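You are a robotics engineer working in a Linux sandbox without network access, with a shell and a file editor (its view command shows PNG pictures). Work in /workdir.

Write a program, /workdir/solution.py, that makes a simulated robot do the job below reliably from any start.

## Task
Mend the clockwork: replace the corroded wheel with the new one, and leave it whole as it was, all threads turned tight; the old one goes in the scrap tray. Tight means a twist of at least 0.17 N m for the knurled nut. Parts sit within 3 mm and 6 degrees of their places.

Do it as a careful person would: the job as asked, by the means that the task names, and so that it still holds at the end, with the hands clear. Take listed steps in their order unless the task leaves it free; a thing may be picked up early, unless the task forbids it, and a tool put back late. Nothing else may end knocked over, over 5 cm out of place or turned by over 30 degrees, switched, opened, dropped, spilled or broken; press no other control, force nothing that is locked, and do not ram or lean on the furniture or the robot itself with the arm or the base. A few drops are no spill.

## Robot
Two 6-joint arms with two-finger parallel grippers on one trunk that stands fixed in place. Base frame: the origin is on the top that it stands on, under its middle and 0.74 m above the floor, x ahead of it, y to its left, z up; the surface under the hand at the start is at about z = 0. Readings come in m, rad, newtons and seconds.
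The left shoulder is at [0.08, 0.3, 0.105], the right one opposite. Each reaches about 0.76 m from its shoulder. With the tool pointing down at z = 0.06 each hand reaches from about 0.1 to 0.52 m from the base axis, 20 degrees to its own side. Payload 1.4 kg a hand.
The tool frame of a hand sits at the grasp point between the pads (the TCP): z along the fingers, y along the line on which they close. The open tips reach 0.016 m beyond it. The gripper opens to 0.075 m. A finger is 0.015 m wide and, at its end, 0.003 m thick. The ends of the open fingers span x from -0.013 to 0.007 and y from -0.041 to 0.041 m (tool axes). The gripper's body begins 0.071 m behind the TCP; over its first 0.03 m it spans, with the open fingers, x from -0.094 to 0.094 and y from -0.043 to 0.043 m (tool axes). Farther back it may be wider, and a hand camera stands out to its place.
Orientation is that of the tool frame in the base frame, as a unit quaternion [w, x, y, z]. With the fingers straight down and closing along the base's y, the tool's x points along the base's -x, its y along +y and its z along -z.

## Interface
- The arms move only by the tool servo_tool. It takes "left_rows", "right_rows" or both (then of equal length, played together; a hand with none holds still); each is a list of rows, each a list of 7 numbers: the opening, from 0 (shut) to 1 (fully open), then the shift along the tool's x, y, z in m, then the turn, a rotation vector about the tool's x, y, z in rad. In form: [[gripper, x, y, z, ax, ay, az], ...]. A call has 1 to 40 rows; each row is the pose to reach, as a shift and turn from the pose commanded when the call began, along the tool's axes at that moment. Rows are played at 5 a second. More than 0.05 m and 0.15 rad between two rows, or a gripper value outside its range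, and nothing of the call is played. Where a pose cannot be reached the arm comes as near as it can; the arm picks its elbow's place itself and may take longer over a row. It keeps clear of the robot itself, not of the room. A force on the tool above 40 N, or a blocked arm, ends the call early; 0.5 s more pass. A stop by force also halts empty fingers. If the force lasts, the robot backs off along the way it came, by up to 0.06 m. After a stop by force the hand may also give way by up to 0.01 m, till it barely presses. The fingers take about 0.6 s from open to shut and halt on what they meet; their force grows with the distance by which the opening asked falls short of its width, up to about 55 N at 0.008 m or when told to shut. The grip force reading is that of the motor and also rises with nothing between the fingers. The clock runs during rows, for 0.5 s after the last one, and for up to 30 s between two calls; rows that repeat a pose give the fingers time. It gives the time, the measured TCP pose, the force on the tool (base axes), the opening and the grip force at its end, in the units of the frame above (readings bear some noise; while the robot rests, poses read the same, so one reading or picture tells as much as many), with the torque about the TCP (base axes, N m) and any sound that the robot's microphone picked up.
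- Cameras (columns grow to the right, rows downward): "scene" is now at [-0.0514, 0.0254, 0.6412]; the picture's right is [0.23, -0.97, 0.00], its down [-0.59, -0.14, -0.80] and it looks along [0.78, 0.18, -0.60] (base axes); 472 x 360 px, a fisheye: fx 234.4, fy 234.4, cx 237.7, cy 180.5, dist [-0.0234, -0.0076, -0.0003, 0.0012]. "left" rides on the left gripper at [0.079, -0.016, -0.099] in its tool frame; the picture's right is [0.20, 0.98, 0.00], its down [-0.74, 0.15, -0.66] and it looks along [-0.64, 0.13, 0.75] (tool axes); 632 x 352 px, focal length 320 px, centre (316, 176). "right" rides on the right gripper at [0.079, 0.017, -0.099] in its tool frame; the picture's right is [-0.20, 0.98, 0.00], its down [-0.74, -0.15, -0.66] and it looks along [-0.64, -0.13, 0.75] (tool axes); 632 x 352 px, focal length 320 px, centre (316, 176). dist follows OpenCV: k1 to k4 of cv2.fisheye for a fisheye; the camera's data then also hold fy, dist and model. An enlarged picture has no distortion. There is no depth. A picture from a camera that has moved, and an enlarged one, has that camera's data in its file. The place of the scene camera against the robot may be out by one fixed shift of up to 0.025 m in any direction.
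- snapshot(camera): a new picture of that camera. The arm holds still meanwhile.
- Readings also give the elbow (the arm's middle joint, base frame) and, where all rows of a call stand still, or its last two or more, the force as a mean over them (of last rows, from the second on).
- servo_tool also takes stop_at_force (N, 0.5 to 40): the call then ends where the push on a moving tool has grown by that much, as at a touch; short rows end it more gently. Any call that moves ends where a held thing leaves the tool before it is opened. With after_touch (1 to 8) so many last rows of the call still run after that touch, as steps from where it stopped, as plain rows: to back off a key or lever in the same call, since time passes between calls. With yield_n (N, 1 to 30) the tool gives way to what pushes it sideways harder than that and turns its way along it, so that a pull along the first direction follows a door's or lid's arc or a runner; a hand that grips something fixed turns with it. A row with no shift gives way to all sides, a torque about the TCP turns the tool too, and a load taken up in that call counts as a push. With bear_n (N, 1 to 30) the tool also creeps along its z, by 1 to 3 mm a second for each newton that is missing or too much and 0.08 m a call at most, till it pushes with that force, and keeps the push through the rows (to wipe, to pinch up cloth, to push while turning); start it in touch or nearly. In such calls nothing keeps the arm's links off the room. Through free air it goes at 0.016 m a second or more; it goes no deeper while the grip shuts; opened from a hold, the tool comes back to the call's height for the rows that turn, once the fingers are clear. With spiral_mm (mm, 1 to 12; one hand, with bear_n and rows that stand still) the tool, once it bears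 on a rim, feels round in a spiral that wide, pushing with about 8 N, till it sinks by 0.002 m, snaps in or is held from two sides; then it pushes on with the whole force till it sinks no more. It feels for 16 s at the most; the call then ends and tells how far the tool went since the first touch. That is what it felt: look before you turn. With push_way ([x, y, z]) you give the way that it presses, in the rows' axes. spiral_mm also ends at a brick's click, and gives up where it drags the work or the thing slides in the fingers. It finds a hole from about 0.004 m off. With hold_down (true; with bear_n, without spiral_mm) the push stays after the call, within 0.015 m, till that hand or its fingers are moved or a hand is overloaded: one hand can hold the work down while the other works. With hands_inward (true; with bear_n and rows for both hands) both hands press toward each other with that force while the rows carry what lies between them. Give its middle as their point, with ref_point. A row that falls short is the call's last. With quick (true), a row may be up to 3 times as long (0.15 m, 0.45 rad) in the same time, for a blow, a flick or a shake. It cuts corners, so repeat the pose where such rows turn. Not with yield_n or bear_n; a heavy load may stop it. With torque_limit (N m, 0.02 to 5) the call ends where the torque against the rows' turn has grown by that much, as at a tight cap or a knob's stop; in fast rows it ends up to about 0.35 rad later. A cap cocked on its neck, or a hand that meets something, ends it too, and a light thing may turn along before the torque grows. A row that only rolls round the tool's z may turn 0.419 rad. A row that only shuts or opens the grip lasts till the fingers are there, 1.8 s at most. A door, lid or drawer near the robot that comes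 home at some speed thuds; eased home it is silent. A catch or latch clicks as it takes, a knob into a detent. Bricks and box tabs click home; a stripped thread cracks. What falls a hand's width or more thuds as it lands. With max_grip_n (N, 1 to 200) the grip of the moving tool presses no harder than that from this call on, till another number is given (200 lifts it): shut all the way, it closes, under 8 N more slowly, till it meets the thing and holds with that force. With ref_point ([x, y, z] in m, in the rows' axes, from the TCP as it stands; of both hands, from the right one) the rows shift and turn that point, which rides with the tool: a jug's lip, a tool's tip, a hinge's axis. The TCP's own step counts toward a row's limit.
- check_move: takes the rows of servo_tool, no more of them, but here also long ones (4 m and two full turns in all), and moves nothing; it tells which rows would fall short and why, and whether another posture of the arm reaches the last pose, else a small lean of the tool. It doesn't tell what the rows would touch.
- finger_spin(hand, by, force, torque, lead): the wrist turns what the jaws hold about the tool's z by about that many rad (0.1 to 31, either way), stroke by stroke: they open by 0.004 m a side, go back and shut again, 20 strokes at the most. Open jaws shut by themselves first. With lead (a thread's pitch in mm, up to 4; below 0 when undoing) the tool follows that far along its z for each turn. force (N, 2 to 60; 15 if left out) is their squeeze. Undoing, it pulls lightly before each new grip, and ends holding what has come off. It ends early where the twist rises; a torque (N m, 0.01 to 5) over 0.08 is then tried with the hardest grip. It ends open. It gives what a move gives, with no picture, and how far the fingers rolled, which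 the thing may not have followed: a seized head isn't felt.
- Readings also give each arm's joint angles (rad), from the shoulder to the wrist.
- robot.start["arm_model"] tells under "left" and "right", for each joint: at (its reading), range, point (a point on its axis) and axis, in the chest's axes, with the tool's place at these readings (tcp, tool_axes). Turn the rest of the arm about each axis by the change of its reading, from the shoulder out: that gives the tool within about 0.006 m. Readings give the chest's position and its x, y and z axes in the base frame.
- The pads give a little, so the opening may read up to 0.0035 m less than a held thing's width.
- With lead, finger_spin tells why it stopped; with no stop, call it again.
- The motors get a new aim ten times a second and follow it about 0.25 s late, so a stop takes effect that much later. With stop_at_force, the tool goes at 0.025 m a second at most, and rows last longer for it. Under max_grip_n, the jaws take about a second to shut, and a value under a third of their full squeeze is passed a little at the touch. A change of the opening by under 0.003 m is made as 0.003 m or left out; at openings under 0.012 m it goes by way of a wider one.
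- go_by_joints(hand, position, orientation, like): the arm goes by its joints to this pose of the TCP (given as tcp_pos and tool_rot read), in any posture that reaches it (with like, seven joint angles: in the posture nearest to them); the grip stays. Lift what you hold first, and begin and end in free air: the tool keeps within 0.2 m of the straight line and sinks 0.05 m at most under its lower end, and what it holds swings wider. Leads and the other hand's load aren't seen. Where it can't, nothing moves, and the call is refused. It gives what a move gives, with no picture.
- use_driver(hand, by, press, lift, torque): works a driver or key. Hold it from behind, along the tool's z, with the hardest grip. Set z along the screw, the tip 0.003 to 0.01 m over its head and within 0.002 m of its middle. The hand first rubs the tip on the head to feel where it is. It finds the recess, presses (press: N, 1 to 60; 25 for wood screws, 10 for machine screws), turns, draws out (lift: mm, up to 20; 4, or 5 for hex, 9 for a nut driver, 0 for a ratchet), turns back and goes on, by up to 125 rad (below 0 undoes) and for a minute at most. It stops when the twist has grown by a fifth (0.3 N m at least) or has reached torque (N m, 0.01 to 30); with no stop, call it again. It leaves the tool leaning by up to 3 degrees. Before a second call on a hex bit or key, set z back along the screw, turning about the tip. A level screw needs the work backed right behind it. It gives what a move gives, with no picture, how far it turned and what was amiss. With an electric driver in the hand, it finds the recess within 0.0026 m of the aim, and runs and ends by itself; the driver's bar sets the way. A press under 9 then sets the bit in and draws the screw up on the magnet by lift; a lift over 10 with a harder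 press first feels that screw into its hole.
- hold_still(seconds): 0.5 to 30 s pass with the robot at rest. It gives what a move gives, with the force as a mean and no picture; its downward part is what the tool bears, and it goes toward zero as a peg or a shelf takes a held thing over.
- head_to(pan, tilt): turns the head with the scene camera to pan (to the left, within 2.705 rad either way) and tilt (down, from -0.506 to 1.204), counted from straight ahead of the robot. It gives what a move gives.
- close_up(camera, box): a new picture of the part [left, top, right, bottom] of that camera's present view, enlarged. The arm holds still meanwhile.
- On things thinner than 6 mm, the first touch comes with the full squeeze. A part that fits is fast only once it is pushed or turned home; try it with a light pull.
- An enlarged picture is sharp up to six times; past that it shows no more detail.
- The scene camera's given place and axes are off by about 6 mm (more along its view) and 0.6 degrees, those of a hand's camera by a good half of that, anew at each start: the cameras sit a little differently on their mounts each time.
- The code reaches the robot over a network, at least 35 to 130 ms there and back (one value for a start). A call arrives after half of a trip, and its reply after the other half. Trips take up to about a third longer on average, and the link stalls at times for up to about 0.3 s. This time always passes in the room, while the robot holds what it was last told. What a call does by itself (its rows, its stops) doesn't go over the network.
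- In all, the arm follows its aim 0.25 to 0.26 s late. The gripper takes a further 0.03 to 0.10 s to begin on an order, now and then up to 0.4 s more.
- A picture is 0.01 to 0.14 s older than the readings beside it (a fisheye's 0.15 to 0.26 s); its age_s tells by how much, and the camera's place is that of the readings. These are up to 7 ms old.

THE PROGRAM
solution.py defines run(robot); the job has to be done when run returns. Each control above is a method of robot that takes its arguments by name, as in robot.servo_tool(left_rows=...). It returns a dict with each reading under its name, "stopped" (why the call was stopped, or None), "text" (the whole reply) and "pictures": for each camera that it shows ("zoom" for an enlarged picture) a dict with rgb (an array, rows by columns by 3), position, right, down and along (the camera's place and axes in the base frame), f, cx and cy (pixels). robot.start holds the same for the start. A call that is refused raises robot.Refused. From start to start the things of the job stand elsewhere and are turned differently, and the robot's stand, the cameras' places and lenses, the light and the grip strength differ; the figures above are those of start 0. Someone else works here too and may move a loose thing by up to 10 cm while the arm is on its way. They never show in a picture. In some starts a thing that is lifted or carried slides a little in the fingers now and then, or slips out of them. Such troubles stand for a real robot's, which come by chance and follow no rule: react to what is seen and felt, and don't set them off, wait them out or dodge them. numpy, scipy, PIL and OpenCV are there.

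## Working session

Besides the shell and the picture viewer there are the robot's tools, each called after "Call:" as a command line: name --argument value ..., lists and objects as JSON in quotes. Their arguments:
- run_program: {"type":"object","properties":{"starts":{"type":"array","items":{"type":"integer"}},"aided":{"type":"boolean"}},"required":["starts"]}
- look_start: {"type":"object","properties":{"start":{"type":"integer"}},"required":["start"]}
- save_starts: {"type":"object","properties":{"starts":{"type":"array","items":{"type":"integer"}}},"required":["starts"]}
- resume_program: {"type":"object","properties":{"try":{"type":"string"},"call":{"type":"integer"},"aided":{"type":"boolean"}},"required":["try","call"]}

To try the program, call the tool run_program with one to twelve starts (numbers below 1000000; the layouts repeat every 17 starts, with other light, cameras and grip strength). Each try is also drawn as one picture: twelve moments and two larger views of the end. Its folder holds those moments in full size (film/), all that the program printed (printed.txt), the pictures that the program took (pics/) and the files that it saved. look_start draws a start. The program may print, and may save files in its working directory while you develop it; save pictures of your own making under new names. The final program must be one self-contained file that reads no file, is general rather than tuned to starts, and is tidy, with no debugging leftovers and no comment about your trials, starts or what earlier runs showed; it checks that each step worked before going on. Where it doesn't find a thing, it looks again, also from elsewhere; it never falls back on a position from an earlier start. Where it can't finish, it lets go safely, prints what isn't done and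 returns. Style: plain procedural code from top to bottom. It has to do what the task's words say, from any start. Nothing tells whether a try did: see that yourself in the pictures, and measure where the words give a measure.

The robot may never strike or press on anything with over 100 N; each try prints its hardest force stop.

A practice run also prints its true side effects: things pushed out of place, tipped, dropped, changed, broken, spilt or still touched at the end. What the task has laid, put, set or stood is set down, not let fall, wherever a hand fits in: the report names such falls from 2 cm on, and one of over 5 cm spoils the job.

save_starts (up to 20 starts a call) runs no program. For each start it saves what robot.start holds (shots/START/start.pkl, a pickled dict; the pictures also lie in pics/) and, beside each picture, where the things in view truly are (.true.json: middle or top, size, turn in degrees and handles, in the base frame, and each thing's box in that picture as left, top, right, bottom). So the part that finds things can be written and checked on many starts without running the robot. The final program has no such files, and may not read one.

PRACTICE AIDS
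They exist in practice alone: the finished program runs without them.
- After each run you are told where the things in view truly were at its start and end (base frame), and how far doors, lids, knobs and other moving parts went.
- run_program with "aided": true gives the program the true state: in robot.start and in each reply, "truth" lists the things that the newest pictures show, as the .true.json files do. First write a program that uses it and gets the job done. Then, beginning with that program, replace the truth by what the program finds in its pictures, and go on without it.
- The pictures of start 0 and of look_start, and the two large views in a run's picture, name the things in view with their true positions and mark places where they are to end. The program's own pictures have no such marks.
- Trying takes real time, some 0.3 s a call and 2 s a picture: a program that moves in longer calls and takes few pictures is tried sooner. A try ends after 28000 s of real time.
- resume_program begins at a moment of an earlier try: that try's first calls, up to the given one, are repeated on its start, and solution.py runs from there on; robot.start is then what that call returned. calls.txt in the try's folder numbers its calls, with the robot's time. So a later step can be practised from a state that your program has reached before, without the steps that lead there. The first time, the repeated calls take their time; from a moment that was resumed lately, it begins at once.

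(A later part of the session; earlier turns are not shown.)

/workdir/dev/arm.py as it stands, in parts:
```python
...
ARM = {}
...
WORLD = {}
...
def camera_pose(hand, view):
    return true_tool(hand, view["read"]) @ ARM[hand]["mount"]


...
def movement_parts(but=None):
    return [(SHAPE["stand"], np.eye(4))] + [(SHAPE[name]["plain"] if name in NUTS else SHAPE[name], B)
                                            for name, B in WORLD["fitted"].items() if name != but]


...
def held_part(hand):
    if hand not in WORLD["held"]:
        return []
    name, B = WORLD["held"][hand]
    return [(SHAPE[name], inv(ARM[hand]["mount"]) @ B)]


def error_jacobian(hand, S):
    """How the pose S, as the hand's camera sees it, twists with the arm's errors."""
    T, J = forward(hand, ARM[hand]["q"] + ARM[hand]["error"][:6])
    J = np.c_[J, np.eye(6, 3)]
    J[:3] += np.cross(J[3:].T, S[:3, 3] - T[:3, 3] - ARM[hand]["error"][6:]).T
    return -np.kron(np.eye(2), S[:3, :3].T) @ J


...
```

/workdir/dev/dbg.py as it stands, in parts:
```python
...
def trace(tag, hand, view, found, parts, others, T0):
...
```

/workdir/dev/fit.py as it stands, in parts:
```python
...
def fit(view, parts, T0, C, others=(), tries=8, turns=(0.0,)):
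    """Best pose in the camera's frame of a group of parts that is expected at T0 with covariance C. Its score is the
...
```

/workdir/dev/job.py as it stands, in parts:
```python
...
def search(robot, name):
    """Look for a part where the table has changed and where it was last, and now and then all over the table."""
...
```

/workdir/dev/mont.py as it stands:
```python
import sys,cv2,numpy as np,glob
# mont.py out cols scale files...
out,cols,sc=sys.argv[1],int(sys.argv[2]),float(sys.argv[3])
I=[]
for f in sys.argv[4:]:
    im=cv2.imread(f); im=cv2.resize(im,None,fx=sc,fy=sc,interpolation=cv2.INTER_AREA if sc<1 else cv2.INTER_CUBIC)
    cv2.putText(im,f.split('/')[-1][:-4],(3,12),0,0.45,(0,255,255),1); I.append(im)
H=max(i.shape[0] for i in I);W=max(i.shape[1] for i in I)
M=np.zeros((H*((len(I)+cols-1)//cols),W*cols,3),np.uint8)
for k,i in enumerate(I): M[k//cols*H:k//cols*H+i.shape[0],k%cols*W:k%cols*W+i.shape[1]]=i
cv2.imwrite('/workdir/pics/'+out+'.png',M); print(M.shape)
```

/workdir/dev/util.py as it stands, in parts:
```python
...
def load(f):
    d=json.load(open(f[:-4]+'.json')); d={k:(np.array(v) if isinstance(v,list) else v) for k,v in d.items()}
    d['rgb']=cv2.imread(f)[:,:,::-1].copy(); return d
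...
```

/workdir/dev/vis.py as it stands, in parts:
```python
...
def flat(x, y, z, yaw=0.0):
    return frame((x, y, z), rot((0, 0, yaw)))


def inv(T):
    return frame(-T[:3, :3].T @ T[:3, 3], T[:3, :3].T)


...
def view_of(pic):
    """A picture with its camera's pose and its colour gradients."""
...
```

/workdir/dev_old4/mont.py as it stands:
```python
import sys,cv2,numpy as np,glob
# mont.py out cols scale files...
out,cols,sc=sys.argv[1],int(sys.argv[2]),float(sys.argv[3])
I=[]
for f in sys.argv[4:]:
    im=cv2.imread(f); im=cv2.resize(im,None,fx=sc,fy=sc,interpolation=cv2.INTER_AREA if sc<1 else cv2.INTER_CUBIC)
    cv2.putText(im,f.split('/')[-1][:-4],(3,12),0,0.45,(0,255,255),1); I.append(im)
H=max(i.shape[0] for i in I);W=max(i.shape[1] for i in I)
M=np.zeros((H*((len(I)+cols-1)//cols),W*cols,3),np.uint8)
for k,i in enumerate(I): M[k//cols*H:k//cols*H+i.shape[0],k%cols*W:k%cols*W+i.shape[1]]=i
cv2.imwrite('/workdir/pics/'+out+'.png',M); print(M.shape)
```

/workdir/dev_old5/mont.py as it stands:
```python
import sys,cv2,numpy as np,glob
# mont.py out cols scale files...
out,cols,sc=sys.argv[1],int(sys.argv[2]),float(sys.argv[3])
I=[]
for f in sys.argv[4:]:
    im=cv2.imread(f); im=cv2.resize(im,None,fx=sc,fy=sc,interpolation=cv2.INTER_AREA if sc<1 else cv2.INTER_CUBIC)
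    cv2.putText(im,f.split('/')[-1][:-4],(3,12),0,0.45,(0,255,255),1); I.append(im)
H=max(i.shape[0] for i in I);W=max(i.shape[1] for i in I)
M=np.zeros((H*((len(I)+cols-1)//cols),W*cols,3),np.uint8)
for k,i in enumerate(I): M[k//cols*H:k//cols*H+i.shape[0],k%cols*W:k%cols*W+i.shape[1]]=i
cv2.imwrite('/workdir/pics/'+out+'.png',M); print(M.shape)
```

```bash
cd /workdir/dev; cat fit.py; cat vis.py; cat scene.py
```

```text
def spread(shift, turn):
    """Covariance of a pose from the standard deviations of its shift (m) and its turn (degrees)."""
    return np.diag(np.r_[np.ones(3) * shift, np.radians(np.ones(3) * turn)] ** 2)


def along_ray(T, shift, C):
    """The covariance C of the pose T in a camera's frame, widened by a shift along the line of sight."""
    ray = np.r_[unit(inv(T)[:3, 3]), 0, 0, 0]
    return C + shift ** 2 * np.outer(ray, ray)


def seen_edges(view, parts, T, others):
    """Visible edge points, in the frame T, of the parts (shape, pose in T); others (shape, pose) only hide."""
    eye = inv(T)[:3, 3]
    E = []
    for part, B in parts:
        e = outline(part, apply(inv(B), eye))
        E.append(np.c_[apply(B, e[:, :3]), e[:, 3:] @ B[:3, :3].T])
    E = np.vstack(E)
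    blockers = [(part, T @ B, -0.0003) for part, B in parts] + [(part, B, 0.0005) for part, B in others]
    return E[in_sight(view, E, T, blockers)]


def settle(view, E, T0, C, d, blurs):
    """Draw the edges E, at T0 twisted by d, onto the picture's edges. C is the prior covariance of d."""
    Ci = np.linalg.inv(C)
    for blur in blurs:
        T = T0 @ twist(d)
        Q, u, n = normals(view, E, T)
        offset, strength = edge_peaks(view, u, n, int(2.5 * blur + 2))
        g = view["f"] / Q[:, 2:] * np.c_[n, -(n * Q[:, :2]).sum(1, keepdims=True) / Q[:, 2:]] @ T0[:3, :3]
        J = np.c_[g, np.cross(E[:, :3] @ rot(d[3:]).T, g)]
        step = np.zeros(6)
        for _ in range(4):
            w = strength * np.exp(-0.5 * ((offset - (J @ step)[:, None]) / blur) ** 2)
            total = w.sum(1)
            y = (w * offset).sum(1) / (total + 1e-9)
            JW = J.T * (total / (total + 0.3) / (2 * blur) ** 2)
            H = JW @ J + Ci
            step = np.linalg.solve(H, JW @ y - Ci @ d)
        d = d + step
    hits = (strength * np.exp(-0.5 * ((offset - (J @ step)[:, None]) / max(blur, 1.0)) ** 2)).max(1)
    return d, np.linalg.inv(H), hits


def fit(view, parts, T0, C, others=(), tries=8, turns=(0.0,)):
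    """Best pose in the camera's frame of a group of parts that is expected at T0 with covariance C. Its score is the
    share of the edge points that the picture bears out, and even is that share in the weakest direction."""
    rng = np.random.default_rng(1)
    root = np.linalg.cholesky(C)
    fine = 1.0 if view["f"] < 700 else 1.5
    best = {"pose": T0, "cov": C, "score": 0.0, "even": 0.0, "count": 0, "merit": -np.inf}
    for turn in turns:
        Tk = T0 @ flat(0, 0, 0, turn)
        turned = np.kron(np.eye(2), rot((0, 0, -turn)))
        Ck = turned @ C @ turned.T
        E = seen_edges(view, parts, Tk, others)
        if len(E) < 12:
            continue
        u = pixels(view, apply(Tk, E[:, :3]))
        starts = [np.zeros(6)] + [turned @ root @ rng.normal(size=6) for _ in range(max(tries - 1, 6))]
        wander = np.mean([np.abs(pixels(view, apply(Tk @ twist(d), E[:, :3])) - u).mean() for d in starts[1:]])
        ladder = [b * fine for b in (8, 6, 4, 3, 2, 1.4) if b * fine < 1.5 * wander] + [fine]
        for k, d in enumerate(starts[:tries]):
            d = settle(view, E[::2] if len(E) > 200 else E, Tk, Ck, d, ladder[min(k % 3, len(ladder) - 1):])[0]
            E1 = seen_edges(view, parts, Tk @ twist(d), others)
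            if len(E1) < 12:
                continue
            d, cov, hits = settle(view, E1, Tk, Ck, d, [fine, 0.7 * fine])
            merit = hits.sum() / (len(hits) + 10) - 0.002 * d @ np.linalg.solve(Ck, d) - 0.03 * (turn == np.pi)
            if merit > best["merit"]:
                n = normals(view, E1, Tk @ twist(d))[2]
                even = np.linalg.eigvals(np.linalg.solve(n.T @ n + 2 * np.eye(2), n.T * hits @ n)).real.min()
                best = {"pose": Tk @ twist(d), "cov": cov, "score": hits.mean(), "even": even, "count": len(hits),
                        "merit": merit}
    return best
"""Mend the clockwork: take the movement apart down to the corroded wheel, scrap that, and build it up with the new one.

The head finds the stand, the tray and the bare places on the table. The hands' cameras fit edge models of the stand and
of the parts to their pictures, which tells both where the parts are and how far the soft arms are from their readings.
The program keeps a record of where each part is, and always does the step that is due by that record; so a part that
has been moved or has slipped away is searched for, and the work goes on from there.
"""
from collections import Counter
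from itertools import islice, product

import cv2
import numpy as np
from scipy.spatial.transform import Rotation


# ---------------------------------------------------------------- poses (4 by 4 matrices) and outlines

def frame(p=(0, 0, 0), R=None):
    T = np.eye(4)
    T[:3, 3] = p
    if R is not None:
        T[:3, :3] = R
    return T


def rot(v):
    return cv2.Rodrigues(np.asarray(v, float))[0]


def rotvec(R):
    return Rotation.from_matrix(R).as_rotvec()


def flat(x, y, z, yaw=0.0):
    return frame((x, y, z), rot((0, 0, yaw)))


def inv(T):
    return frame(-T[:3, :3].T @ T[:3, 3], T[:3, :3].T)


def apply(T, P):
    return np.asarray(P, float) @ T[:3, :3].T + T[:3, 3]


def unit(v):
    return v / np.maximum(np.linalg.norm(v, axis=-1, keepdims=True), 1e-12)


def tipping(a, b):
    """The least rotation that takes the direction a to the direction b."""
    return rot(unit(np.cross(a, b)) * np.arccos(np.clip(np.dot(a, b), -1, 1)))


def twist(d):
    return frame(d[:3], rot(d[3:]))


def untwist(T):
    return np.r_[T[:3, 3], rotvec(T[:3, :3])]


def ring(r, z, x=0.0, y=0.0, n=40):
    """Edge points on a level circle. Each row of edge points holds a point and its tangent."""
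    a = (np.arange(n) + 0.5) * 2 * np.pi / n
    c, s, o = np.cos(a), np.sin(a), np.zeros(n)
    return np.c_[x + r * c, y + r * s, o + z, -s, c, o]


def line(a, b, n):
    a, b = np.array(a, float), np.array(b, float)
    t = (np.arange(n)[:, None] + 0.5) / n
    return np.c_[a + t * (b - a), np.tile(unit(b - a), (n, 1))]


def oblong(hx, hy, z, nx, ny):
    return np.vstack([line((-hx, s * hy, z), (hx, s * hy, z), nx) for s in (-1, 1)]
                     + [line((s * hx, -hy, z), (s * hx, hy, z), ny) for s in (-1, 1)])


def zigzag(r0, r1, z, count):
    a = np.arange(2 * count + 1) * np.pi / count
    r = np.resize((r0, r1), len(a))
    corners = np.c_[r * np.cos(a), r * np.sin(a), np.full(len(a), z)]
    return np.vstack([line(p, q, 2) for p, q in zip(corners, corners[1:])])


def surface(cyls, boxes):
    """Points on these solids."""
    rings = [ring(k * r, z, x, y, int(6 + 800 * k * r)) for x, y, r, z0, z1, _ in cyls for k in (1, 0.6)
             for z in np.linspace(z0, z1, int(2 + (z1 - z0) / 0.015))]
    rims = [oblong(hx, hy, z, 30, 4) for hx, hy, *heights in boxes for z in heights]
    return np.vstack([np.zeros((0, 6))] + rings + rims)[:, :3]


def outline(shape, eye):
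    """Edge points with tangents of a shape, with the flanks of its cylinders as seen from eye."""
    E = [shape["edges"] if eye[2] > 0.01 else shape["under"]]
    for x, y, r, z0, z1, n in shape["cyls"]:
        d = eye[:2] - (x, y)
        if n:
            for s in (-1, 1):
                a = np.arctan2(d[1], d[0]) + s * np.arccos(min(1.0, r / np.hypot(*d)))
                q = (x + r * np.cos(a), y + r * np.sin(a))
                E.append(line((*q, z0), (*q, z1), n))
    return np.vstack(E)


def hidden(P, eye, shape, grow):
    """Which of the points P the solids of a shape, grown by that much, hide from eye."""
    D = eye - P
    D[np.abs(D) < 1e-9] = 1e-9
    out = np.zeros(len(P), bool)
    for x, y, r, z0, z1, _ in shape["cyls"]:
        ta, tb = (z0 - grow - P[:, 2]) / D[:, 2], (z1 + grow - P[:, 2]) / D[:, 2]
        q = P[:, :2] - (x, y)
        a, b = (D[:, :2] ** 2).sum(1), (q * D[:, :2]).sum(1)
        disc = b * b - a * ((q * q).sum(1) - (r + grow) ** 2)
        w = np.sqrt(np.maximum(disc, 0))
        lo = np.maximum(np.maximum(np.minimum(ta, tb), (-b - w) / a), 0)
        hi = np.minimum(np.minimum(np.maximum(ta, tb), (-b + w) / a), 1)
        out |= (disc > 0) & (lo < hi)
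    for hx, hy, z0, z1 in shape["boxes"]:
        ta = (np.array([-hx, -hy, z0]) - grow - P) / D
        tb = (np.array([hx, hy, z1]) + grow - P) / D
        out |= np.maximum(np.minimum(ta, tb).max(1), 0) < np.minimum(np.maximum(ta, tb).min(1), 1)
    return out


# ---------------------------------------------------------------- fitting outlines to a picture

def gradients(rgb, blur):
    img = cv2.GaussianBlur(np.log(rgb.astype(np.float32) + 40), (0, 0), blur)
    gx, gy = cv2.Sobel(img, cv2.CV_32F, 1, 0) / 8, cv2.Sobel(img, cv2.CV_32F, 0, 1) / 8
    return np.dstack([(gx * gx).sum(2), (gx * gy).sum(2), (gy * gy).sum(2)])


def view_of(pic):
    """A picture with its camera's pose and its colour gradients."""
    grad = gradients(pic["rgb"], 1.0)
    R = Rotation.from_matrix(np.array([pic["right"], pic["down"], pic["along"]]).T).as_matrix()
    return {"rgb": pic["rgb"], "grad": grad, "f": pic["f"], "c": np.array([pic["cx"], pic["cy"]]) - 0.5,
            "grain": max(np.sqrt(np.percentile(grad[..., 0] + grad[..., 2], 40)), 0.003),
            "pose": frame(pic["position"], R), "free": np.ones(grad.shape[:2], np.uint8)}


def shrunk_view(view, scale):
    """A smaller view that keeps only the edges which were crisp, and so not those of shadows."""
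    def shrink(image):
        return cv2.resize(image, None, fx=scale, fy=scale, interpolation=cv2.INTER_AREA)
    grad = gradients(shrink(view["rgb"]), 0.7)
    crisp = np.maximum(view["grad"][..., 0] + view["grad"][..., 2] - max(3 * view["grain"], 0.012) ** 2, 0) * view["free"]
    crisp = cv2.GaussianBlur(shrink(np.float32(crisp)), (0, 0), 0.7) * np.float32(2 / scale)
    return {"grad": grad * np.minimum(crisp / (grad[..., 0] + grad[..., 2] + 1e-9), 1)[..., None], "grain": 0.01,
            "f": view["f"] * scale, "c": (view["c"] + 0.5) * scale - 0.5, "free": shrink(view["free"])}


def pixels(view, Q):
    return Q[..., :2] / np.maximum(Q[..., 2:], 1e-3) * view["f"] + view["c"]


def in_sight(view, E, T, blockers):
    """Mask of the edge points E (frame T in the camera) that lie in the picture and are not hidden."""
    Q = apply(T, E[:, :3])
    u = np.round(pixels(view, Q)).astype(int)
    h, w = view["free"].shape
    ok = (Q[:, 2] > 0.02) & (u[:, 0] > 2) & (u[:, 0] < w - 3) & (u[:, 1] > 2) & (u[:, 1] < h - 3)
    ok[ok] = view["free"][u[ok, 1], u[ok, 0]] > 0
    for shape, B, grow in blockers:
        Bi = inv(B)
        ok[ok] = ~hidden(apply(Bi, Q[ok]), Bi[:3, 3], shape, grow)
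    return ok


def normals(view, E, T):
    """The edge points E at T: in the camera's frame, as pixels, and their normals in the picture."""
    Q = apply(T, E[:, :3])
    u = pixels(view, Q)
    t = unit(pixels(view, Q + 1e-4 * E[:, 3:] @ T[:3, :3].T) - u)
    return Q, u, np.c_[-t[:, 1], t[:, 0]]


def edge_peaks(view, u, n, reach):
    """Offsets and strengths of the picture's edges along the normals n through the pixels u."""
    s = np.arange(-reach - 1, reach + 2, dtype=np.float32)
    at = (u[:, None] + s[None, :, None] * n[:, None]).astype(np.float32)
    g = cv2.remap(view["grad"], at[..., 0], at[..., 1], cv2.INTER_LINEAR)
    free = cv2.remap(view["free"], at[..., 0], at[..., 1], cv2.INTER_NEAREST)
    nx, ny = n[:, :1], n[:, 1:]
    across = np.maximum(g[..., 0] * nx * nx + 2 * g[..., 1] * nx * ny + g[..., 2] * ny * ny, 1e-12)
    aligned = np.clip((across / (g[..., 0] + g[..., 2] + 1e-12) - 0.7) / 0.2, 0, 1)
    m = np.sqrt(across)
    a, b, c = m[:, :-2], m[:, 1:-1], m[:, 2:]
    peak = (b > a) & (b >= c) & (free[:, 1:-1] > 0)
    offset = s[1:-1] + np.clip(0.5 * (a - c) / np.minimum(a - 2 * b + c, -1e-9), -0.5, 0.5)
    q = (b / (3 * view["grain"])) ** 3
    return offset, peak * aligned[:, 1:-1] * q / (1 + q)


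# ---------------------------------------------------------------- finding things in a picture

CELL, PAD = 0.0016, 90
GRID = np.stack(np.meshgrid(np.arange(0.02, 0.57, CELL), np.arange(-0.54, 0.66, CELL), indexing="ij"), -1)


def top_view(views, z):
    """The pictures laid on the level plane at height z, each cell from the picture that has it nearest its middle."""
    P = np.dstack([GRID, np.full(GRID.shape[:2], z)])
    rgb, best = np.zeros(P.shape, np.uint8), np.ones(P.shape[:2])
    for view in views:
        u = pixels(view, apply(inv(view["pose"]), P)).astype(np.float32)
        off = np.abs(2 * u / (np.array(view["free"].shape[::-1]) - 1) - 1).max(2)
        off[cv2.remap(view["free"], u[..., 0], u[..., 1], cv2.INTER_NEAREST) == 0] = 1
        rgb[off < best] = cv2.remap(view["rgb"], u[..., 0], u[..., 1], cv2.INTER_LINEAR)[off < best]
        best = np.minimum(best, off)
    return rgb


def edge_maps(grad):
    """For 12 directions, how clearly an edge runs that way at each cell."""
    total = grad[..., 0] + grad[..., 2] + 1e-12
    clear = total / (total + 0.035 ** 2)
    maps = []
    for a in np.arange(12) * np.pi / 12:
        across = grad @ np.float32([np.cos(a) ** 2, -np.sin(2 * a), np.sin(a) ** 2])
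        maps.append(np.pad(cv2.GaussianBlur(clear * (across / total) ** 6 - 0.2 * clear, (0, 0), 0.8), PAD))
    return maps


def match(maps, cells, stride, weights):
    """At each place of the padded maps, the weighted sum of their values at these offsets from it."""
    h, w = np.array(maps[0].shape) - 2 * PAD
    score = np.zeros(maps[0][:h:stride, :w:stride].shape, np.float32)
    for m, (i, j), weight in zip(maps, np.clip(np.round(cells).astype(int) + PAD, 0, 2 * PAD), np.float32(weights)):
        score += weight * m[i:i + h:stride, j:j + w:stride]
    return score


def peaks(scores, count, apart):
    """Row, column and number of the highest values in a series of score maps, that many cells apart."""
    best, which = -np.inf, 0
    for k, score in enumerate(scores):
        which, best = np.where(score > best, k, which), np.maximum(best, score)
    found = []
    for _ in range(count):
        i, j = np.unravel_index(best.argmax(), best.shape)
        found.append((i, j, which[i, j]))
        cv2.circle(best, (int(j), int(i)), apart, -1, -1)
    return found


def way_of(rows, columns):
    return np.round(np.arctan2(columns, rows) * 12 / np.pi).astype(int) % 12


def scan(views, E, yaws, count):
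    """The likeliest places (x, y, yaw) on the table for the level edges E."""
    stride = 1 if len(yaws) == 1 else 2
    level = np.round(E[:, 2] / 0.012)
    maps = {k: edge_maps(gradients(top_view(views, E[level == k, 2].mean()), 0.7)) for k in set(level)}
    turned = [(E[:, :3] @ rot((0, 0, yaw)).T, E[:, 3:] @ rot((0, 0, yaw)).T) for yaw in yaws]
    scores = (match([maps[k][way] for k, way in zip(level, way_of(t[:, 0], t[:, 1]))], p[:, :2] / CELL, stride, np.ones(len(E)))
              for p, t in turned)
    return [(*GRID[i * stride, j * stride], yaws[k]) for i, j, k in peaks(scores, count, 12 // stride)]


def faces(name, T):
    """Whether a flat part at T shows its face to the camera. Seen edge on, any straight edge would pass for it."""
    return name in NUTS or abs(T[:3, 2] @ unit(T[:3, 3])) > 0.3


def drafts(view, name, point, up, sizes, others, places, each):
    """Rough fits of a part that lies either way up along up, about as far off as point (both in the camera's frame):
    at each of its likeliest places, so many with different axes."""
    plain, (cone, count, spins, radius) = SHAPE[name]["plain"], SHAPE[name]["search"]
    rough, coarse = (shrunk_view(view, k * radius * point[2] / (view["f"] * SHAPE[name]["radius"])) for k in (1, 1.7))
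    maps, guesses, scores, found = edge_maps(rough["grad"]), [], [], []
    for side, k, spin in product((1, -1), np.arange(0.5, count), np.arange(spins) * np.pi / spins):
        tilt = np.arccos(1 - k / count * (1 - np.cos(cone))) * np.array([np.cos(2.4 * k), np.sin(2.4 * k), 0])
        T = frame(point, tipping((0, 0, 1), side * up) @ rot(tilt)) @ flat(0, 0, 0, spin) @ inv(MIDDLE)
        E = outline(plain, inv(T)[:3, 3])
        _, u, n = normals(rough, E[~hidden(E[:, :3], inv(T)[:3, 3], plain, -0.0004)], T)
        ways = way_of(n[:, 0], -n[:, 1])
        weights = np.bincount(ways // 2)[ways // 2] ** -0.5
        for size in sizes if faces(name, T) else ():
            guesses.append((T[:3, :3], size))
            offsets = (u - pixels(rough, point))[:, ::-1] * size
            scores.append(match([maps[way] for way in ways], offsets, 1, weights / (weights.sum() + 3)))
    scores, axes = np.array(scores), np.array([R[:, 2] for R, _ in guesses])
    for i, j, _ in peaks(scores, places, radius // 2):
        i, j = max(i - radius // 4, 0), max(j - radius // 4, 0)
        near = scores[:, i:i + radius // 2 + 1, j:j + radius // 2 + 1].copy()
        for _ in range(each):
            k, down, across = np.unravel_index(near.argmax(), near.shape)
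            near[axes @ axes[k] > 0.96] = -1
            R, size = guesses[k]
            p = np.r_[((j + across, i + down) - rough["c"]) / rough["f"], 1] * point[2] / size
            T = frame(p, tipping(unit(point), unit(p)) @ R) @ inv(MIDDLE)
            C = along_ray(T, 0.04 * p[2], spread(0.001, (6, 6, 0.1 + 3 * (spins > 1))))
            found.append(fit(coarse, [(plain, np.eye(4))], T, C, others))
    return sorted(found, key=lambda found: -found["even"])


def detailed(view, name, draft, others):
    """The fit of a part's whole shape, however it is turned about its axis, near a rough pose."""
    C = along_ray(draft, 0.015 * draft[2, 3], spread(0.0006, 3))
    return fit(view, [(SHAPE[name], np.eye(4))], draft, C, others, 2 + 8 // len(SHAPE[name]["turns"]), SHAPE[name]["turns"])


def either_way_up(view, name, draft, others):
    """The detailed fit of a part near a rough pose or turned over from it, whichever the picture bears out better."""
    fits = [detailed(view, name, T, others) for T in (draft, draft @ FLIP)]
    marks = [fit(view, [(SHAPE[name]["marks"], np.eye(4))], found["pose"], spread(0.0002, 0.3), others, 1) for found in fits]
    return fits[np.argmax([found["even"] + 0.5 * mark["score"] for found, mark in zip(fits, marks)])]


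def tray_in(views):
    """Pose of the floor of the red scrap tray, or None."""
    rgb = top_view(views, 0.016).astype(np.float32)
    r, g, b = np.moveaxis(rgb + 10, 2, 0)
    red = (r > 1.7 * g) & (g - b < 0.25 * (r - b))
    area = cv2.blur(np.float32(1.4 * red - 0.4 * rgb.any(2)), (int(0.115 / CELL),) * 2)
    return flat(*GRID[area > area.max() - 0.005].mean(0), 0.004) if area.max() > 0.3 else None


def bare_table(views):
    """Mask of the cells where the table is bare."""
    rgb = top_view(views, 0.0)
    colour = cv2.GaussianBlur(np.log(rgb.astype(np.float32) + 10), (0, 0), 1.5)
    tint = colour - colour.mean(2, keepdims=True)
    grad = gradients(rgb, 1.0)
    bare = (np.linalg.norm(tint - np.median(tint, (0, 1)), axis=2) < 0.15) & (grad[..., 0] + grad[..., 2] < 0.08 ** 2)
    bare = cv2.erode((bare & rgb.any(2)).astype(np.uint8), np.ones((5, 5), np.uint8))
    _, label, stats, _ = cv2.connectedComponentsWithStats(bare, connectivity=4)
    return (bare > 0) & (stats[label, cv2.CC_STAT_AREA] * CELL ** 2 > 0.03)


def changes(now, before, where):
    """The places (x, y) within the mask where, at which two top views differ."""
    ratio = np.log((now + np.float32(20)) / (before + np.float32(20)))
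    changed = where & (np.linalg.norm(ratio - np.median(ratio, (0, 1)), axis=2) > 0.25)
    changed = cv2.GaussianBlur(np.float32(changed), (0, 0), 6)
    return [GRID[i, j] for i, j, _ in peaks([changed], 20, 35) if changed[i, j] > 0.35]
```

```bash
cd /workdir/dev; python3 mont.py m 2 0.9 ../runs/032_start134/v129.jpg ../runs/032_start134/v092.jpg; grep " stand \(left\|right\) s " ../runs/031_start134/trace.txt | awk '{for(i=1;i<=NF;i++) if($i=="s"){printf "%s ", $(i+1)}}'; echo; grep " stand \(left\|right\) s " ../runs/032_start134/trace.txt | awk '{for(i=1;i<=NF;i++) if($i=="s"){printf "%s ", $(i+1)}}'; cat shapes.py
```

```text
(317, 1138, 3)
0.57 0.60 0.60 0.61 0.60 0.62 0.64 0.64 0.62 0.63 0.59 0.62 0.60 0.58 0.57 
0.59 0.57 0.58 0.61 0.61 0.60 0.58 0.60 0.65 0.66 0.66 0.61 0.58 0.57 0.59 0.58 0.57 0.53 0.53 0.59 0.56 0.57 0.58 0.57 0.58 0.56 0.55 0.56 0.49 0.62 0.63 0.63 0.62 0.64 0.64 0.64 0.63 0.53 0.47 0.47 0.47 0.45 0.46 0.46 0.47 0.47 0.47 0.49 0.48 0.48 0.50 0.50 0.48 0.64 0.64 0.64 0.64 0.63 0.63 0.62 0.62 0.61 0.61 0.61 0.56 0.56 0.55 0.56 0.55 0.57 0.55 0.57 0.58 0.57 0.54 0.59 0.59 0.58 0.55 0.56 0.55 0.55 0.60 0.56 0.55 0.57 0.52 0.52 0.55 0.55 

# ---------------------------------------------------------------- the parts (metres, each in its own frame)

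# Where the parts sit in the frame of the stand, whose x runs along the bridge toward the escape wheel.
SEAT = {"barrel": (-0.040, 0.012, 0.032), "old wheel": (-0.009, -0.0121, 0.039), "new wheel": (-0.009, -0.0121, 0.039),
        "third wheel": (0.0234, 0.0062, 0.046), "escape wheel": (0.0532, -0.0093, 0.053), "bridge": (0.0, 0.0, 0.082),
        "first nut": (-0.088, 0.0, 0.085), "second nut": (0.088, 0.0, 0.085)}
NUTS = ("first nut", "second nut")
PITCH, THREAD = 0.001, 0.0068
POSTS = [SEAT[name][:2] for name in NUTS]
ARBORS = [SEAT[name] for name in ("new wheel", "third wheel", "escape wheel")]


def shape(edges, cyls=(), boxes=(), under=None, **more):
    """Edges are points with tangents, as seen from above and from under it. The solids are upright cylinders (x, y,
    radius, foot, top, number of points on each flank) and centred boxes (half length, half width, foot, top)."""
    return {"edges": np.vstack(edges), "under": np.vstack(under or edges), "cyls": list(cyls), "boxes": list(boxes),
            "surface": surface(cyls, boxes), **more}


def disc(r, z, teeth, holes, circle=0.0, hole=0.0, saw=False):
    """The edges of a wheel's teeth, and of the holes that stand on a circle within them."""
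    def at(k, depth):
        return (r - depth) * np.cos(2 * np.pi * k / teeth), (r - depth) * np.sin(2 * np.pi * k / teeth), z
    edges = [ring(hole, z, circle * np.cos(a), circle * np.sin(a), int(8 + 2400 * hole))
             for a in np.linspace(0, 2 * np.pi, holes, endpoint=False)]
    for k in range(teeth):
        edges += ([line(at(k + 0.2, 0), at(k + 1, 0.0021), 3)] if saw else
                  [line(at(k + 0.15, 0), at(k + 0.45, 0), 1), line(at(k + 0.6, 0.0021), at(k + 1, 0.0021), 1)])
    return edges


def wheel(r, teeth, holes, *more):
    hub = [ring(0.007, 0.025, n=24), ring(0.0028, 0.025, n=12)]
    pinion = [ring(0.0062, 0, n=20), ring(0.0027, 0, n=12)]
    cyls = [(0, 0, r - 0.0012, 0.008, 0.011, 0), (0, 0, 0.007, 0.011, 0.025, 6), (0, 0, 0.006, 0, 0.008, 0)]
    return shape(hub + disc(r, 0.011, teeth, holes, *more), cyls, under=pinion + disc(r, 0.008, teeth, holes, *more),
                 plain=shape([hub[0][::2], ring(r - 0.001, 0.011)], cyls, under=[pinion[0][::2], ring(r - 0.001, 0.008)]),
                 marks=shape(hub, [(*c[:5], 0) for c in cyls], under=pinion),
                 search=(1.1, 130, 1, 15), radius=r, width=0.014, pads=(0.0195, 0.0002), pin=0.022,
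                 turns=np.arange(0, 2 * np.pi / np.gcd(teeth, holes), 0.13))


def nut():
    top, foot = [ring(0.00335, 0.013, n=20), ring(0.0112, 0.013, n=44)], [ring(0.00335, 0, n=20), ring(0.0083, 0, n=36)]
    knurl = [zigzag(0.01253, 0.01203, z, 32) for z in (0.0045, 0.0124)]
    rims = [ring(0.0122, z, n=24) for z in (0.0045, 0.0124)]
    cyls = [(0, 0, 0.012, 0.0045, 0.0124, 0), (0, 0, 0.0112, 0.0124, 0.013, 0), (0, 0, 0.0083, 0, 0.0045, 0)]
    return shape(top + knurl, cyls, under=foot + knurl,
                 plain=shape(rims + [top[0][::2]], [(*cyls[0][:5], 3)] + cyls[1:], under=rims + [e[::2] for e in foot]),
                 marks=shape(top[:1], cyls, under=foot),
                 search=(1.65, 170, 1, 13), radius=0.0125, width=0.025, pads=(0.0095, 0.0045), pin=0.0113,
                 turns=np.arange(4) * np.pi / 64)


def bridge():
    face, back = [ring(0.0252, 0.016, n=60)], [ring(0.0262, 0.003, n=60)]
    hands = ([line((s * 0.001, 0.002, 0.0165), (s * 0.001, 0.018, 0.0165), 8) for s in (-1, 1)]
             + [line((0.002, s * 0.0013, 0.0165), (0.0125, s * 0.0013, 0.0165), 6) for s in (-1, 1)])
    bar = [[oblong(0.0999, 0.0119, z, 50, 8)] + [ring(0.0036, z, x, y, 12) for x, y in POSTS] for z in (0.0028, 0.0)]
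    solids = [(0, 0, 0.027, 0.003, 0.0145, 4)], [(0.0999, 0.0119, 0, 0.0028)]
    rims = [ring(0.0268, z, n=32) for z in (0.003, 0.0148)]
    strip = oblong(0.0999, 0.0119, 0.0015, 20, 4)
    return shape(face + hands + bar[0], *solids, under=back + rims[1:] + bar[1],
                 plain=shape([rims[1][::2], strip], solids[0], under=[rims[0][::2], strip]),
                 marks=shape(face, *solids, under=back),
                 search=(0.8, 22, 36, 8), radius=0.027, width=0.054, pads=(0.0125, 0.0055), pin=0.0143, turns=(0, np.pi))


# Of a part that is handled: plain is its rough outline; marks are the edges that tell its top from its underside; width
# is its width between the pads; pads tells how high up they take it from above and from below; pin is how far its pin
# rises above its seat; turns are the turns about its axis that are tried in a fit; search is the greatest tilt, the
# numbers of tilts and of spins, and the radius in pixels with which it is looked for.
SHAPE = {
    "stand": shape([oblong(0.0999, 0.0499, 0.0267, 60, 30), oblong(0.1101, 0.0598, 0.0215, 30, 16)]
                   + [ring(0.002, 0.0963, x, y, 10) for x, y in POSTS]
                   + [ring(0.0015, z + 0.022, x, y, 8) for x, y, z in ARBORS],
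                   [(x, y, 0.0057, 0.027, 0.082, 16) for x, y in POSTS] + [(x, y, 0.003, 0.082, 0.0955, 0) for x, y in POSTS]
                   + [(x, y, 0.0025, z, z + 0.021, 5) for x, y, z in ARBORS]
                   + [(x, y, 0.0046, 0.027, z, 4) for x, y, z in ARBORS]),
    "bridge": bridge(), "first nut": nut(), "second nut": nut(), "barrel": wheel(0.032, 64, 0),
    "old wheel": wheel(0.03, 56, 4, 0.017, 0.0068), "new wheel": wheel(0.03, 56, 4, 0.017, 0.0068),
    "third wheel": wheel(0.026, 48, 5, 0.015, 0.0049), "escape wheel": wheel(0.021, 24, 6, 0.0125, 0.0022, True)}
MIDDLE = frame((0, 0, 0.009))
FLIP = frame((0, 0, 0.0185), rot((np.pi, 0, 0)))


def finger_edges(width):
    E = []
    for s in (-1, 1):
        def at(x, y, z):
            return x, s * (width / 2 + y), z
        E += [line(at(0.0045, 0.00295, 0.0153), at(0.00495, 0.0074, -0.0113), 16),
              line(at(0.00495, 0.0074, -0.0113), at(0.0051, 0.0172, -0.035), 12),
              line(at(0.0045, 0.0003, 0.016), at(0.0045, 0.0017, 0.016), 4),
              line(at(0.0035, 0.0, 0.016), at(-0.0081, 0.0, 0.0153), 8),
              line(at(-0.0081, 0.0, 0.0153), at(-0.0382, 0.0011, -0.02), 16)]
    return np.vstack(E)


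def finger_hulls(width):
    tip = [(0.005, 0, 0.0165), (0.005, 0.003, 0.016), (-0.0085, 0, 0.016), (-0.0085, 0.003, 0.016)]
    waist = [(0.005, 0, -0.0113), (0.005, 0.0075, -0.0113), (-0.031, 0, -0.0113), (-0.031, 0.0075, -0.0113)]
    root = [(0.007, 0, -0.06), (0.007, 0.03, -0.06), (-0.075, 0, -0.06), (-0.075, 0.03, -0.06)]
    return [(np.array(h) + (0, width / 2, 0)) * (1, s, 1) for h in (tip + waist, waist + root) for s in (-1, 1)]
```

View /workdir/pics/m.png

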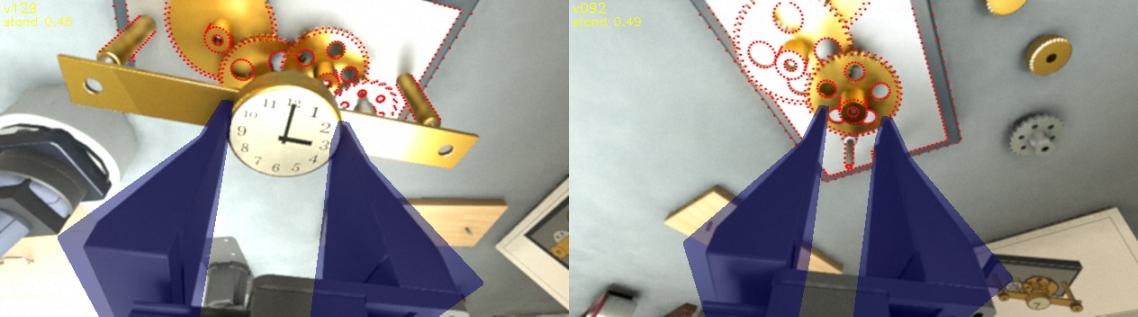

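```bash
cd /workdir/dev; cat ph.py; cat > t_x.py <<'EOF'
from ph import *
import random, re
random.seed(2)
lines=[l for l in open('/tmp/st.txt')]
rng=np.random.default_rng(0)
out=[]
for l in random.sample(lines,60):
    m=re.search(r'runs/(\S+)/trace.txt.* (v\d+) stand (\w+)',l)
    d=pickle.load(open(f'../runs/{m[1]}/{m[2]}.pkl','rb')); ARM.update(d['ARM']); WORLD.update(d['WORLD']); hand=m[3]
    pic=dict(d['pic']); pic['rgb']=cv2.imdecode(d['png'],1); view=view_of(pic)
    view['free']=np.unpackbits(d['free'])[:view['free'].size].reshape(view['free'].shape)
    view['read']=view['pose']@inv(ARM[hand]['told mount'])
    a=rng.uniform(0,6.28); r=rng.uniform(0.02,0.1)
    S=WORLD['stand']=flat(r*np.cos(a),r*np.sin(a),0)@WORLD['stand']@flat(0,0,0,rng.normal()*0.1)
    arm=ARM[hand]; G=error_jacobian(hand,S); T0=inv(camera_pose(hand,view))@S; s=[]
    for extra,tries in ((0.0,6),(1.0,60)):
        P = arm["P"] + extra * np.diag(np.r_[np.radians(np.full(6, 0.7)), 0.005, 0.005, 0.0005] ** 2)
        f=fit(view, movement_parts(), T0, G@P@G.T, held_part(hand), tries)
        s+= [round(f['score'],2), f['count'], round(np.linalg.norm((f['pose']-d['found']['pose'])[:3,3]),3)]
    print(l[:4],'r %.3f'%r,*s,flush=True)
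EOF
timeout 550 python3 t_x.py | sort -k7 -n -r | head -24
```

```text
import pickle,json,glob,time,sys
exec(''.join(open('/workdir/dev/'+f).read() for f in 'vis.py fit.py shapes.py arm.py scene.py plan.py'.split()))
from util import load,grid,save,dots
np.set_printoptions(precision=4,suppress=True,linewidth=170)
def photo(n,run='014_start24'):
    d=pickle.load(open(f'/workdir/runs/{run}/p{n:03d}.pkl','rb')); pic=dict(d['pic']); pic['rgb']=cv2.imread(f'/workdir/runs/{run}/p{n:03d}.png')[:,:,::-1].copy()
    v=view_of(pic); v['free']=np.unpackbits(d['free'])[:v['free'].size].reshape(v['free'].shape); d['v']=v; return d
def bright(im): return np.clip(255*(im/max(np.percentile(im,99),1))**0.7,0,255).astype(np.uint8)
def rect(v,T,z,R=0.036,n=360):
    g=np.linspace(-R,R,n); P=np.dstack([*np.meshgrid(g,-g),np.full((n,n),z)])
    u=pixels(v,apply(T,P)).astype(np.float32); return cv2.remap(v['rgb'],u[...,0],u[...,1],cv2.INTER_CUBIC)
_J={}
def vtrace(f):
    d=pickle.load(open(f,'rb')); pic=dict(d['pic']); run=f[:f.rindex('/')]
    if 'png' in d: pic['rgb']=cv2.imdecode(d['png'],1)
    else:
        if run not in _J: _J[run]=[(j,json.load(open(j))) for j in sorted(glob.glob(run+'/pics/*.json')) if 'true' not in j]
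        j=min(_J[run],key=lambda a:np.abs(np.array(a[1]['position'])-pic['position']).sum()+abs(a[1]['f']-pic['f']))[0]
        pic['rgb']=cv2.imread(j[:-5]+'.png')[:,:,::-1].copy()
    v=view_of(pic); v['free']=np.unpackbits(d['free'])[:v['free'].size].reshape(v['free'].shape); d['v']=v; return d
NEW={'nut 1':'first nut','nut 2':'second nut','old':'old wheel','new':'new wheel','third':'third wheel','escape':'escape wheel'}
def nm(n): return NEW.get(n,n)
def show(v,parts,T,others=()):
    im=bright(v['rgb']); E=seen_edges(v,parts,T,others); dots(im,pixels(v,apply(T,E[:,:3])),(255,0,0)); return im
def mm(D): return (untwist(D)*[1e3,1e3,1e3,57.3,57.3,57.3]).round(1)
0.72 r 0.022 0.14 597 0.022 0.73 488 0.0
0.65 r 0.025 0.17 339 0.022 0.67 423 0.0
0.62 r 0.023 0.07 676 0.023 0.62 689 0.0
0.67 r 0.068 0.26 161 0.128 0.41 196 0.11
0.68 r 0.021 0.05 196 0.021 0.28 164 0.011
0.73 r 0.025 0.08 486 0.026 0.26 346 0.003
0.70 r 0.072 0.03 241 0.071 0.22 226 0.066
0.69 r 0.096 0.17 91 0.101 0.22 56 0.111
0.72 r 0.100 0.1 80 0.101 0.21 88 0.107
0.70 r 0.089 0.06 55 0.088 0.21 32 0.092
0.69 r 0.043 0.05 527 0.044 0.21 641 0.02
0.74 r 0.096 0.1 190 0.096 0.2 170 0.103
0.65 r 0.090 0.09 112 0.089 0.19 123 0.073
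0.68 r 0.062 0.11 656 0.062 0.17 626 0.063
0.65 r 0.045 0.12 699 0.04 0.17 620 0.031
0.56 r 0.032 0.12 339 0.03 0.17 333 0.026
0.76 r 0.047 0.03 327 0.045 0.15 334 0.028
0.67 r 0.097 0.1 199 0.097 0.15 366 0.094
0.67 r 0.066 0.1 348 0.071 0.15 340 0.061
0.70 r 0.044 0.08 375 0.045 0.14 473 0.037
0.70 r 0.038 0.04 300 0.039 0.14 328 0.018
0.69 r 0.051 0.06 471 0.052 0.14 289 0.058
0.67 r 0.036 0.09 325 0.036 0.14 243 0.053
0.62 r 0.060 0.12 639 0.059 0.14 667 0.049
```

```bash
cd /workdir/dev; for n in "escape wheel" "third wheel" "new wheel" "old wheel" "bridge" "first nut" "second nut"; do echo "$n: $(grep -h "v[0-9]* $n  s " ../runs/02[679]*/trace.txt ../runs/030*/trace.txt ../runs/032*/trace.txt | awk '{for(i=1;i<=NF;i++) if($i=="s"){printf "%.2f\n", int($(i+1)*20)/20}}' | sort -n | uniq -c | awk '{printf "%s:%s ", $2,$1}')"; done; grep -h "head stand" ../runs/02[6-9]*/trace.txt ../runs/03*/trace.txt | awk '{for(i=1;i<=NF;i++) if($i=="s"){printf "%.2f\n", int($(i+1)*20)/20}}' | sort -n | uniq -c | awk '{printf "%s:%s ", $2,$1}'; echo; grep -H "v[0-9]* [a-z]* *[a-z]*  s 0.\(4\|5[0-4]\)" ../runs/02[679]*/trace.txt ../runs/030*/trace.txt ../runs/032*/trace.txt | grep -v "head stand" | cut -c1-140 | head -40
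```

```text
escape wheel: 0.50:7 0.55:19 0.60:151 0.65:259 0.70:134 0.75:71 0.80:43 0.85:33 0.90:12 
third wheel: 0.15:2 0.20:1 0.25:1 0.65:21 0.70:74 0.75:146 0.80:218 0.85:155 0.90:87 0.95:2 
new wheel: 0.00:1 0.05:4 0.15:2 0.20:2 0.25:16 0.30:11 0.35:6 0.40:3 0.55:2 0.60:28 0.65:55 0.70:133 0.75:170 0.80:119 0.85:81 0.90:40 0.95:2 
old wheel: 0.65:4 0.70:11 0.75:41 0.80:34 0.85:24 0.90:15 
bridge: 0.00:1 0.15:1 0.65:8 0.70:85 0.75:185 0.80:239 0.85:179 0.90:37 
first nut: 0.55:3 0.60:24 0.65:60 0.70:148 0.75:284 0.80:264 0.85:125 0.90:34 
second nut: 0.00:1 0.10:1 0.25:1 0.50:1 0.60:39 0.65:117 0.70:184 0.75:249 0.80:197 0.85:103 0.90:26 
0.40:1 0.55:27 0.60:88 0.65:96 0.70:17 0.75:1 
../runs/026_start77/trace.txt:[14 9s] v002 new wheel  s 0.41 n 248 d [-10.2  -8.7  16.6] [ 0.1 -0.8 60.6]
../runs/026_start78/trace.txt:[14 9s] v002 new wheel  s 0.41 n 250 d [-13.5  -1.2  21.7] [ 0.4  0.3 22.1]
../runs/029_start112/trace.txt:[14 9s] v002 new wheel  s 0.41 n 250 d [-14.7  -2.2  22.4] [ 0.5  0.3 22.2]
../runs/030_start131/trace.txt:[307 396s] v100 escape wheel  s 0.51 n 115 d [-0.1 -0.1  0.1] [-0.1  0.1 -0.4]
../runs/030_start131/trace.txt:[307 396s] v101 escape wheel  s 0.52 n 113 d [-0.1 -0.1  0.1] [-0.1  0.1 -0.4]
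../runs/030_start131/trace.txt:[307 396s] v102 escape wheel  s 0.52 n 113 d [-0.1 -0.2  0.1] [-0.1  0.1 -0.5]
../runs/030_start131/trace.txt:[328 425s] v113 escape wheel  s 0.53 n 115 d [0.  0.  0.2] [-0.1  0.1  0. ]
../runs/030_start132/trace.txt:[41 109s] v010 second nut  s 0.53 n 181 d [0.3 1.7 4.3] [-0.8 -0.4  5.1]
../runs/030_start132/trace.txt:[134 251s] v034 escape wheel  s 0.53 n 121 d [ 0.2  0.1 -0.1] [-0.1 -0.4 59.9]
../runs/030_start132/trace.txt:[134 251s] v035 escape wheel  s 0.54 n 121 d [ 0.2  0.2 -0.1] [-0.  -0.5 59.9]
../runs/030_start132/trace.txt:[134 251s] v036 escape wheel  s 0.54 n 121 d [ 0.2  0.2 -0.1] [-0.  -0.5 59.9]
```

```bash
cd /workdir/dev; python3 - <<'EOF'
import glob,re,collections
C=collections.defaultdict(list)
for f in sorted(glob.glob('../runs/0[23]*/trace.txt')):
    if int(f.split('/')[2][:3])<26: continue
    n=0;name=None
    for l in open(f):
        if '=====' in l:
            if n: C[name].append((n,f.split('/')[2],c))
            n=0; c=l.split()[0]
        m=re.search(r'thread (\w+)',l)
        if m: n+=1; name=m[1]
for k,v in C.items(): print(k,sorted(collections.Counter(x[0] for x in v).items()), sorted(v)[-3:])
EOF
```

```text
new [(4, 14), (5, 32), (6, 10), (7, 2)] [(6, '031_start141', '[205'), (7, '030_start126', '[183'), (7, '031_start143', '[311')]
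third [(4, 15), (5, 28), (6, 10), (7, 3), (8, 2)] [(7, '029_start112', '[234'), (8, '031_start142', '[266'), (8, '032_start134', '[241')]
escape [(4, 17), (5, 21), (6, 13), (7, 2), (10, 1), (11, 2), (12, 1), (17, 1)] [(11, '030_start133', '[278'), (12, '027_start83', '[290'), (17, '031_start138', '[467')]
bridge [(2, 1), (4, 16), (5, 19), (6, 7), (7, 8), (8, 7), (9, 1), (10, 1)] [(8, '032_start134', '[402'), (9, '028_start104', '[499'), (10, '030_start132', '[324')]
first [(4, 6), (5, 27), (6, 8), (7, 7), (8, 1), (10, 1), (11, 1), (15, 2), (17, 1), (18, 1), (19, 1), (22, 1), (28, 1), (30, 1)] [(22, '030_start123', '[351'), (28, '028_start103', '[436'), (30, '027_start83', '[423')]
second [(4, 11), (5, 23), (6, 6), (7, 5), (8, 1), (11, 2), (14, 1), (15, 1), (16, 1), (18, 1), (22, 2)] [(18, '027_start86', '[447'), (22, '026_start70', '[464'), (22, '032_start134', '[526')]
```

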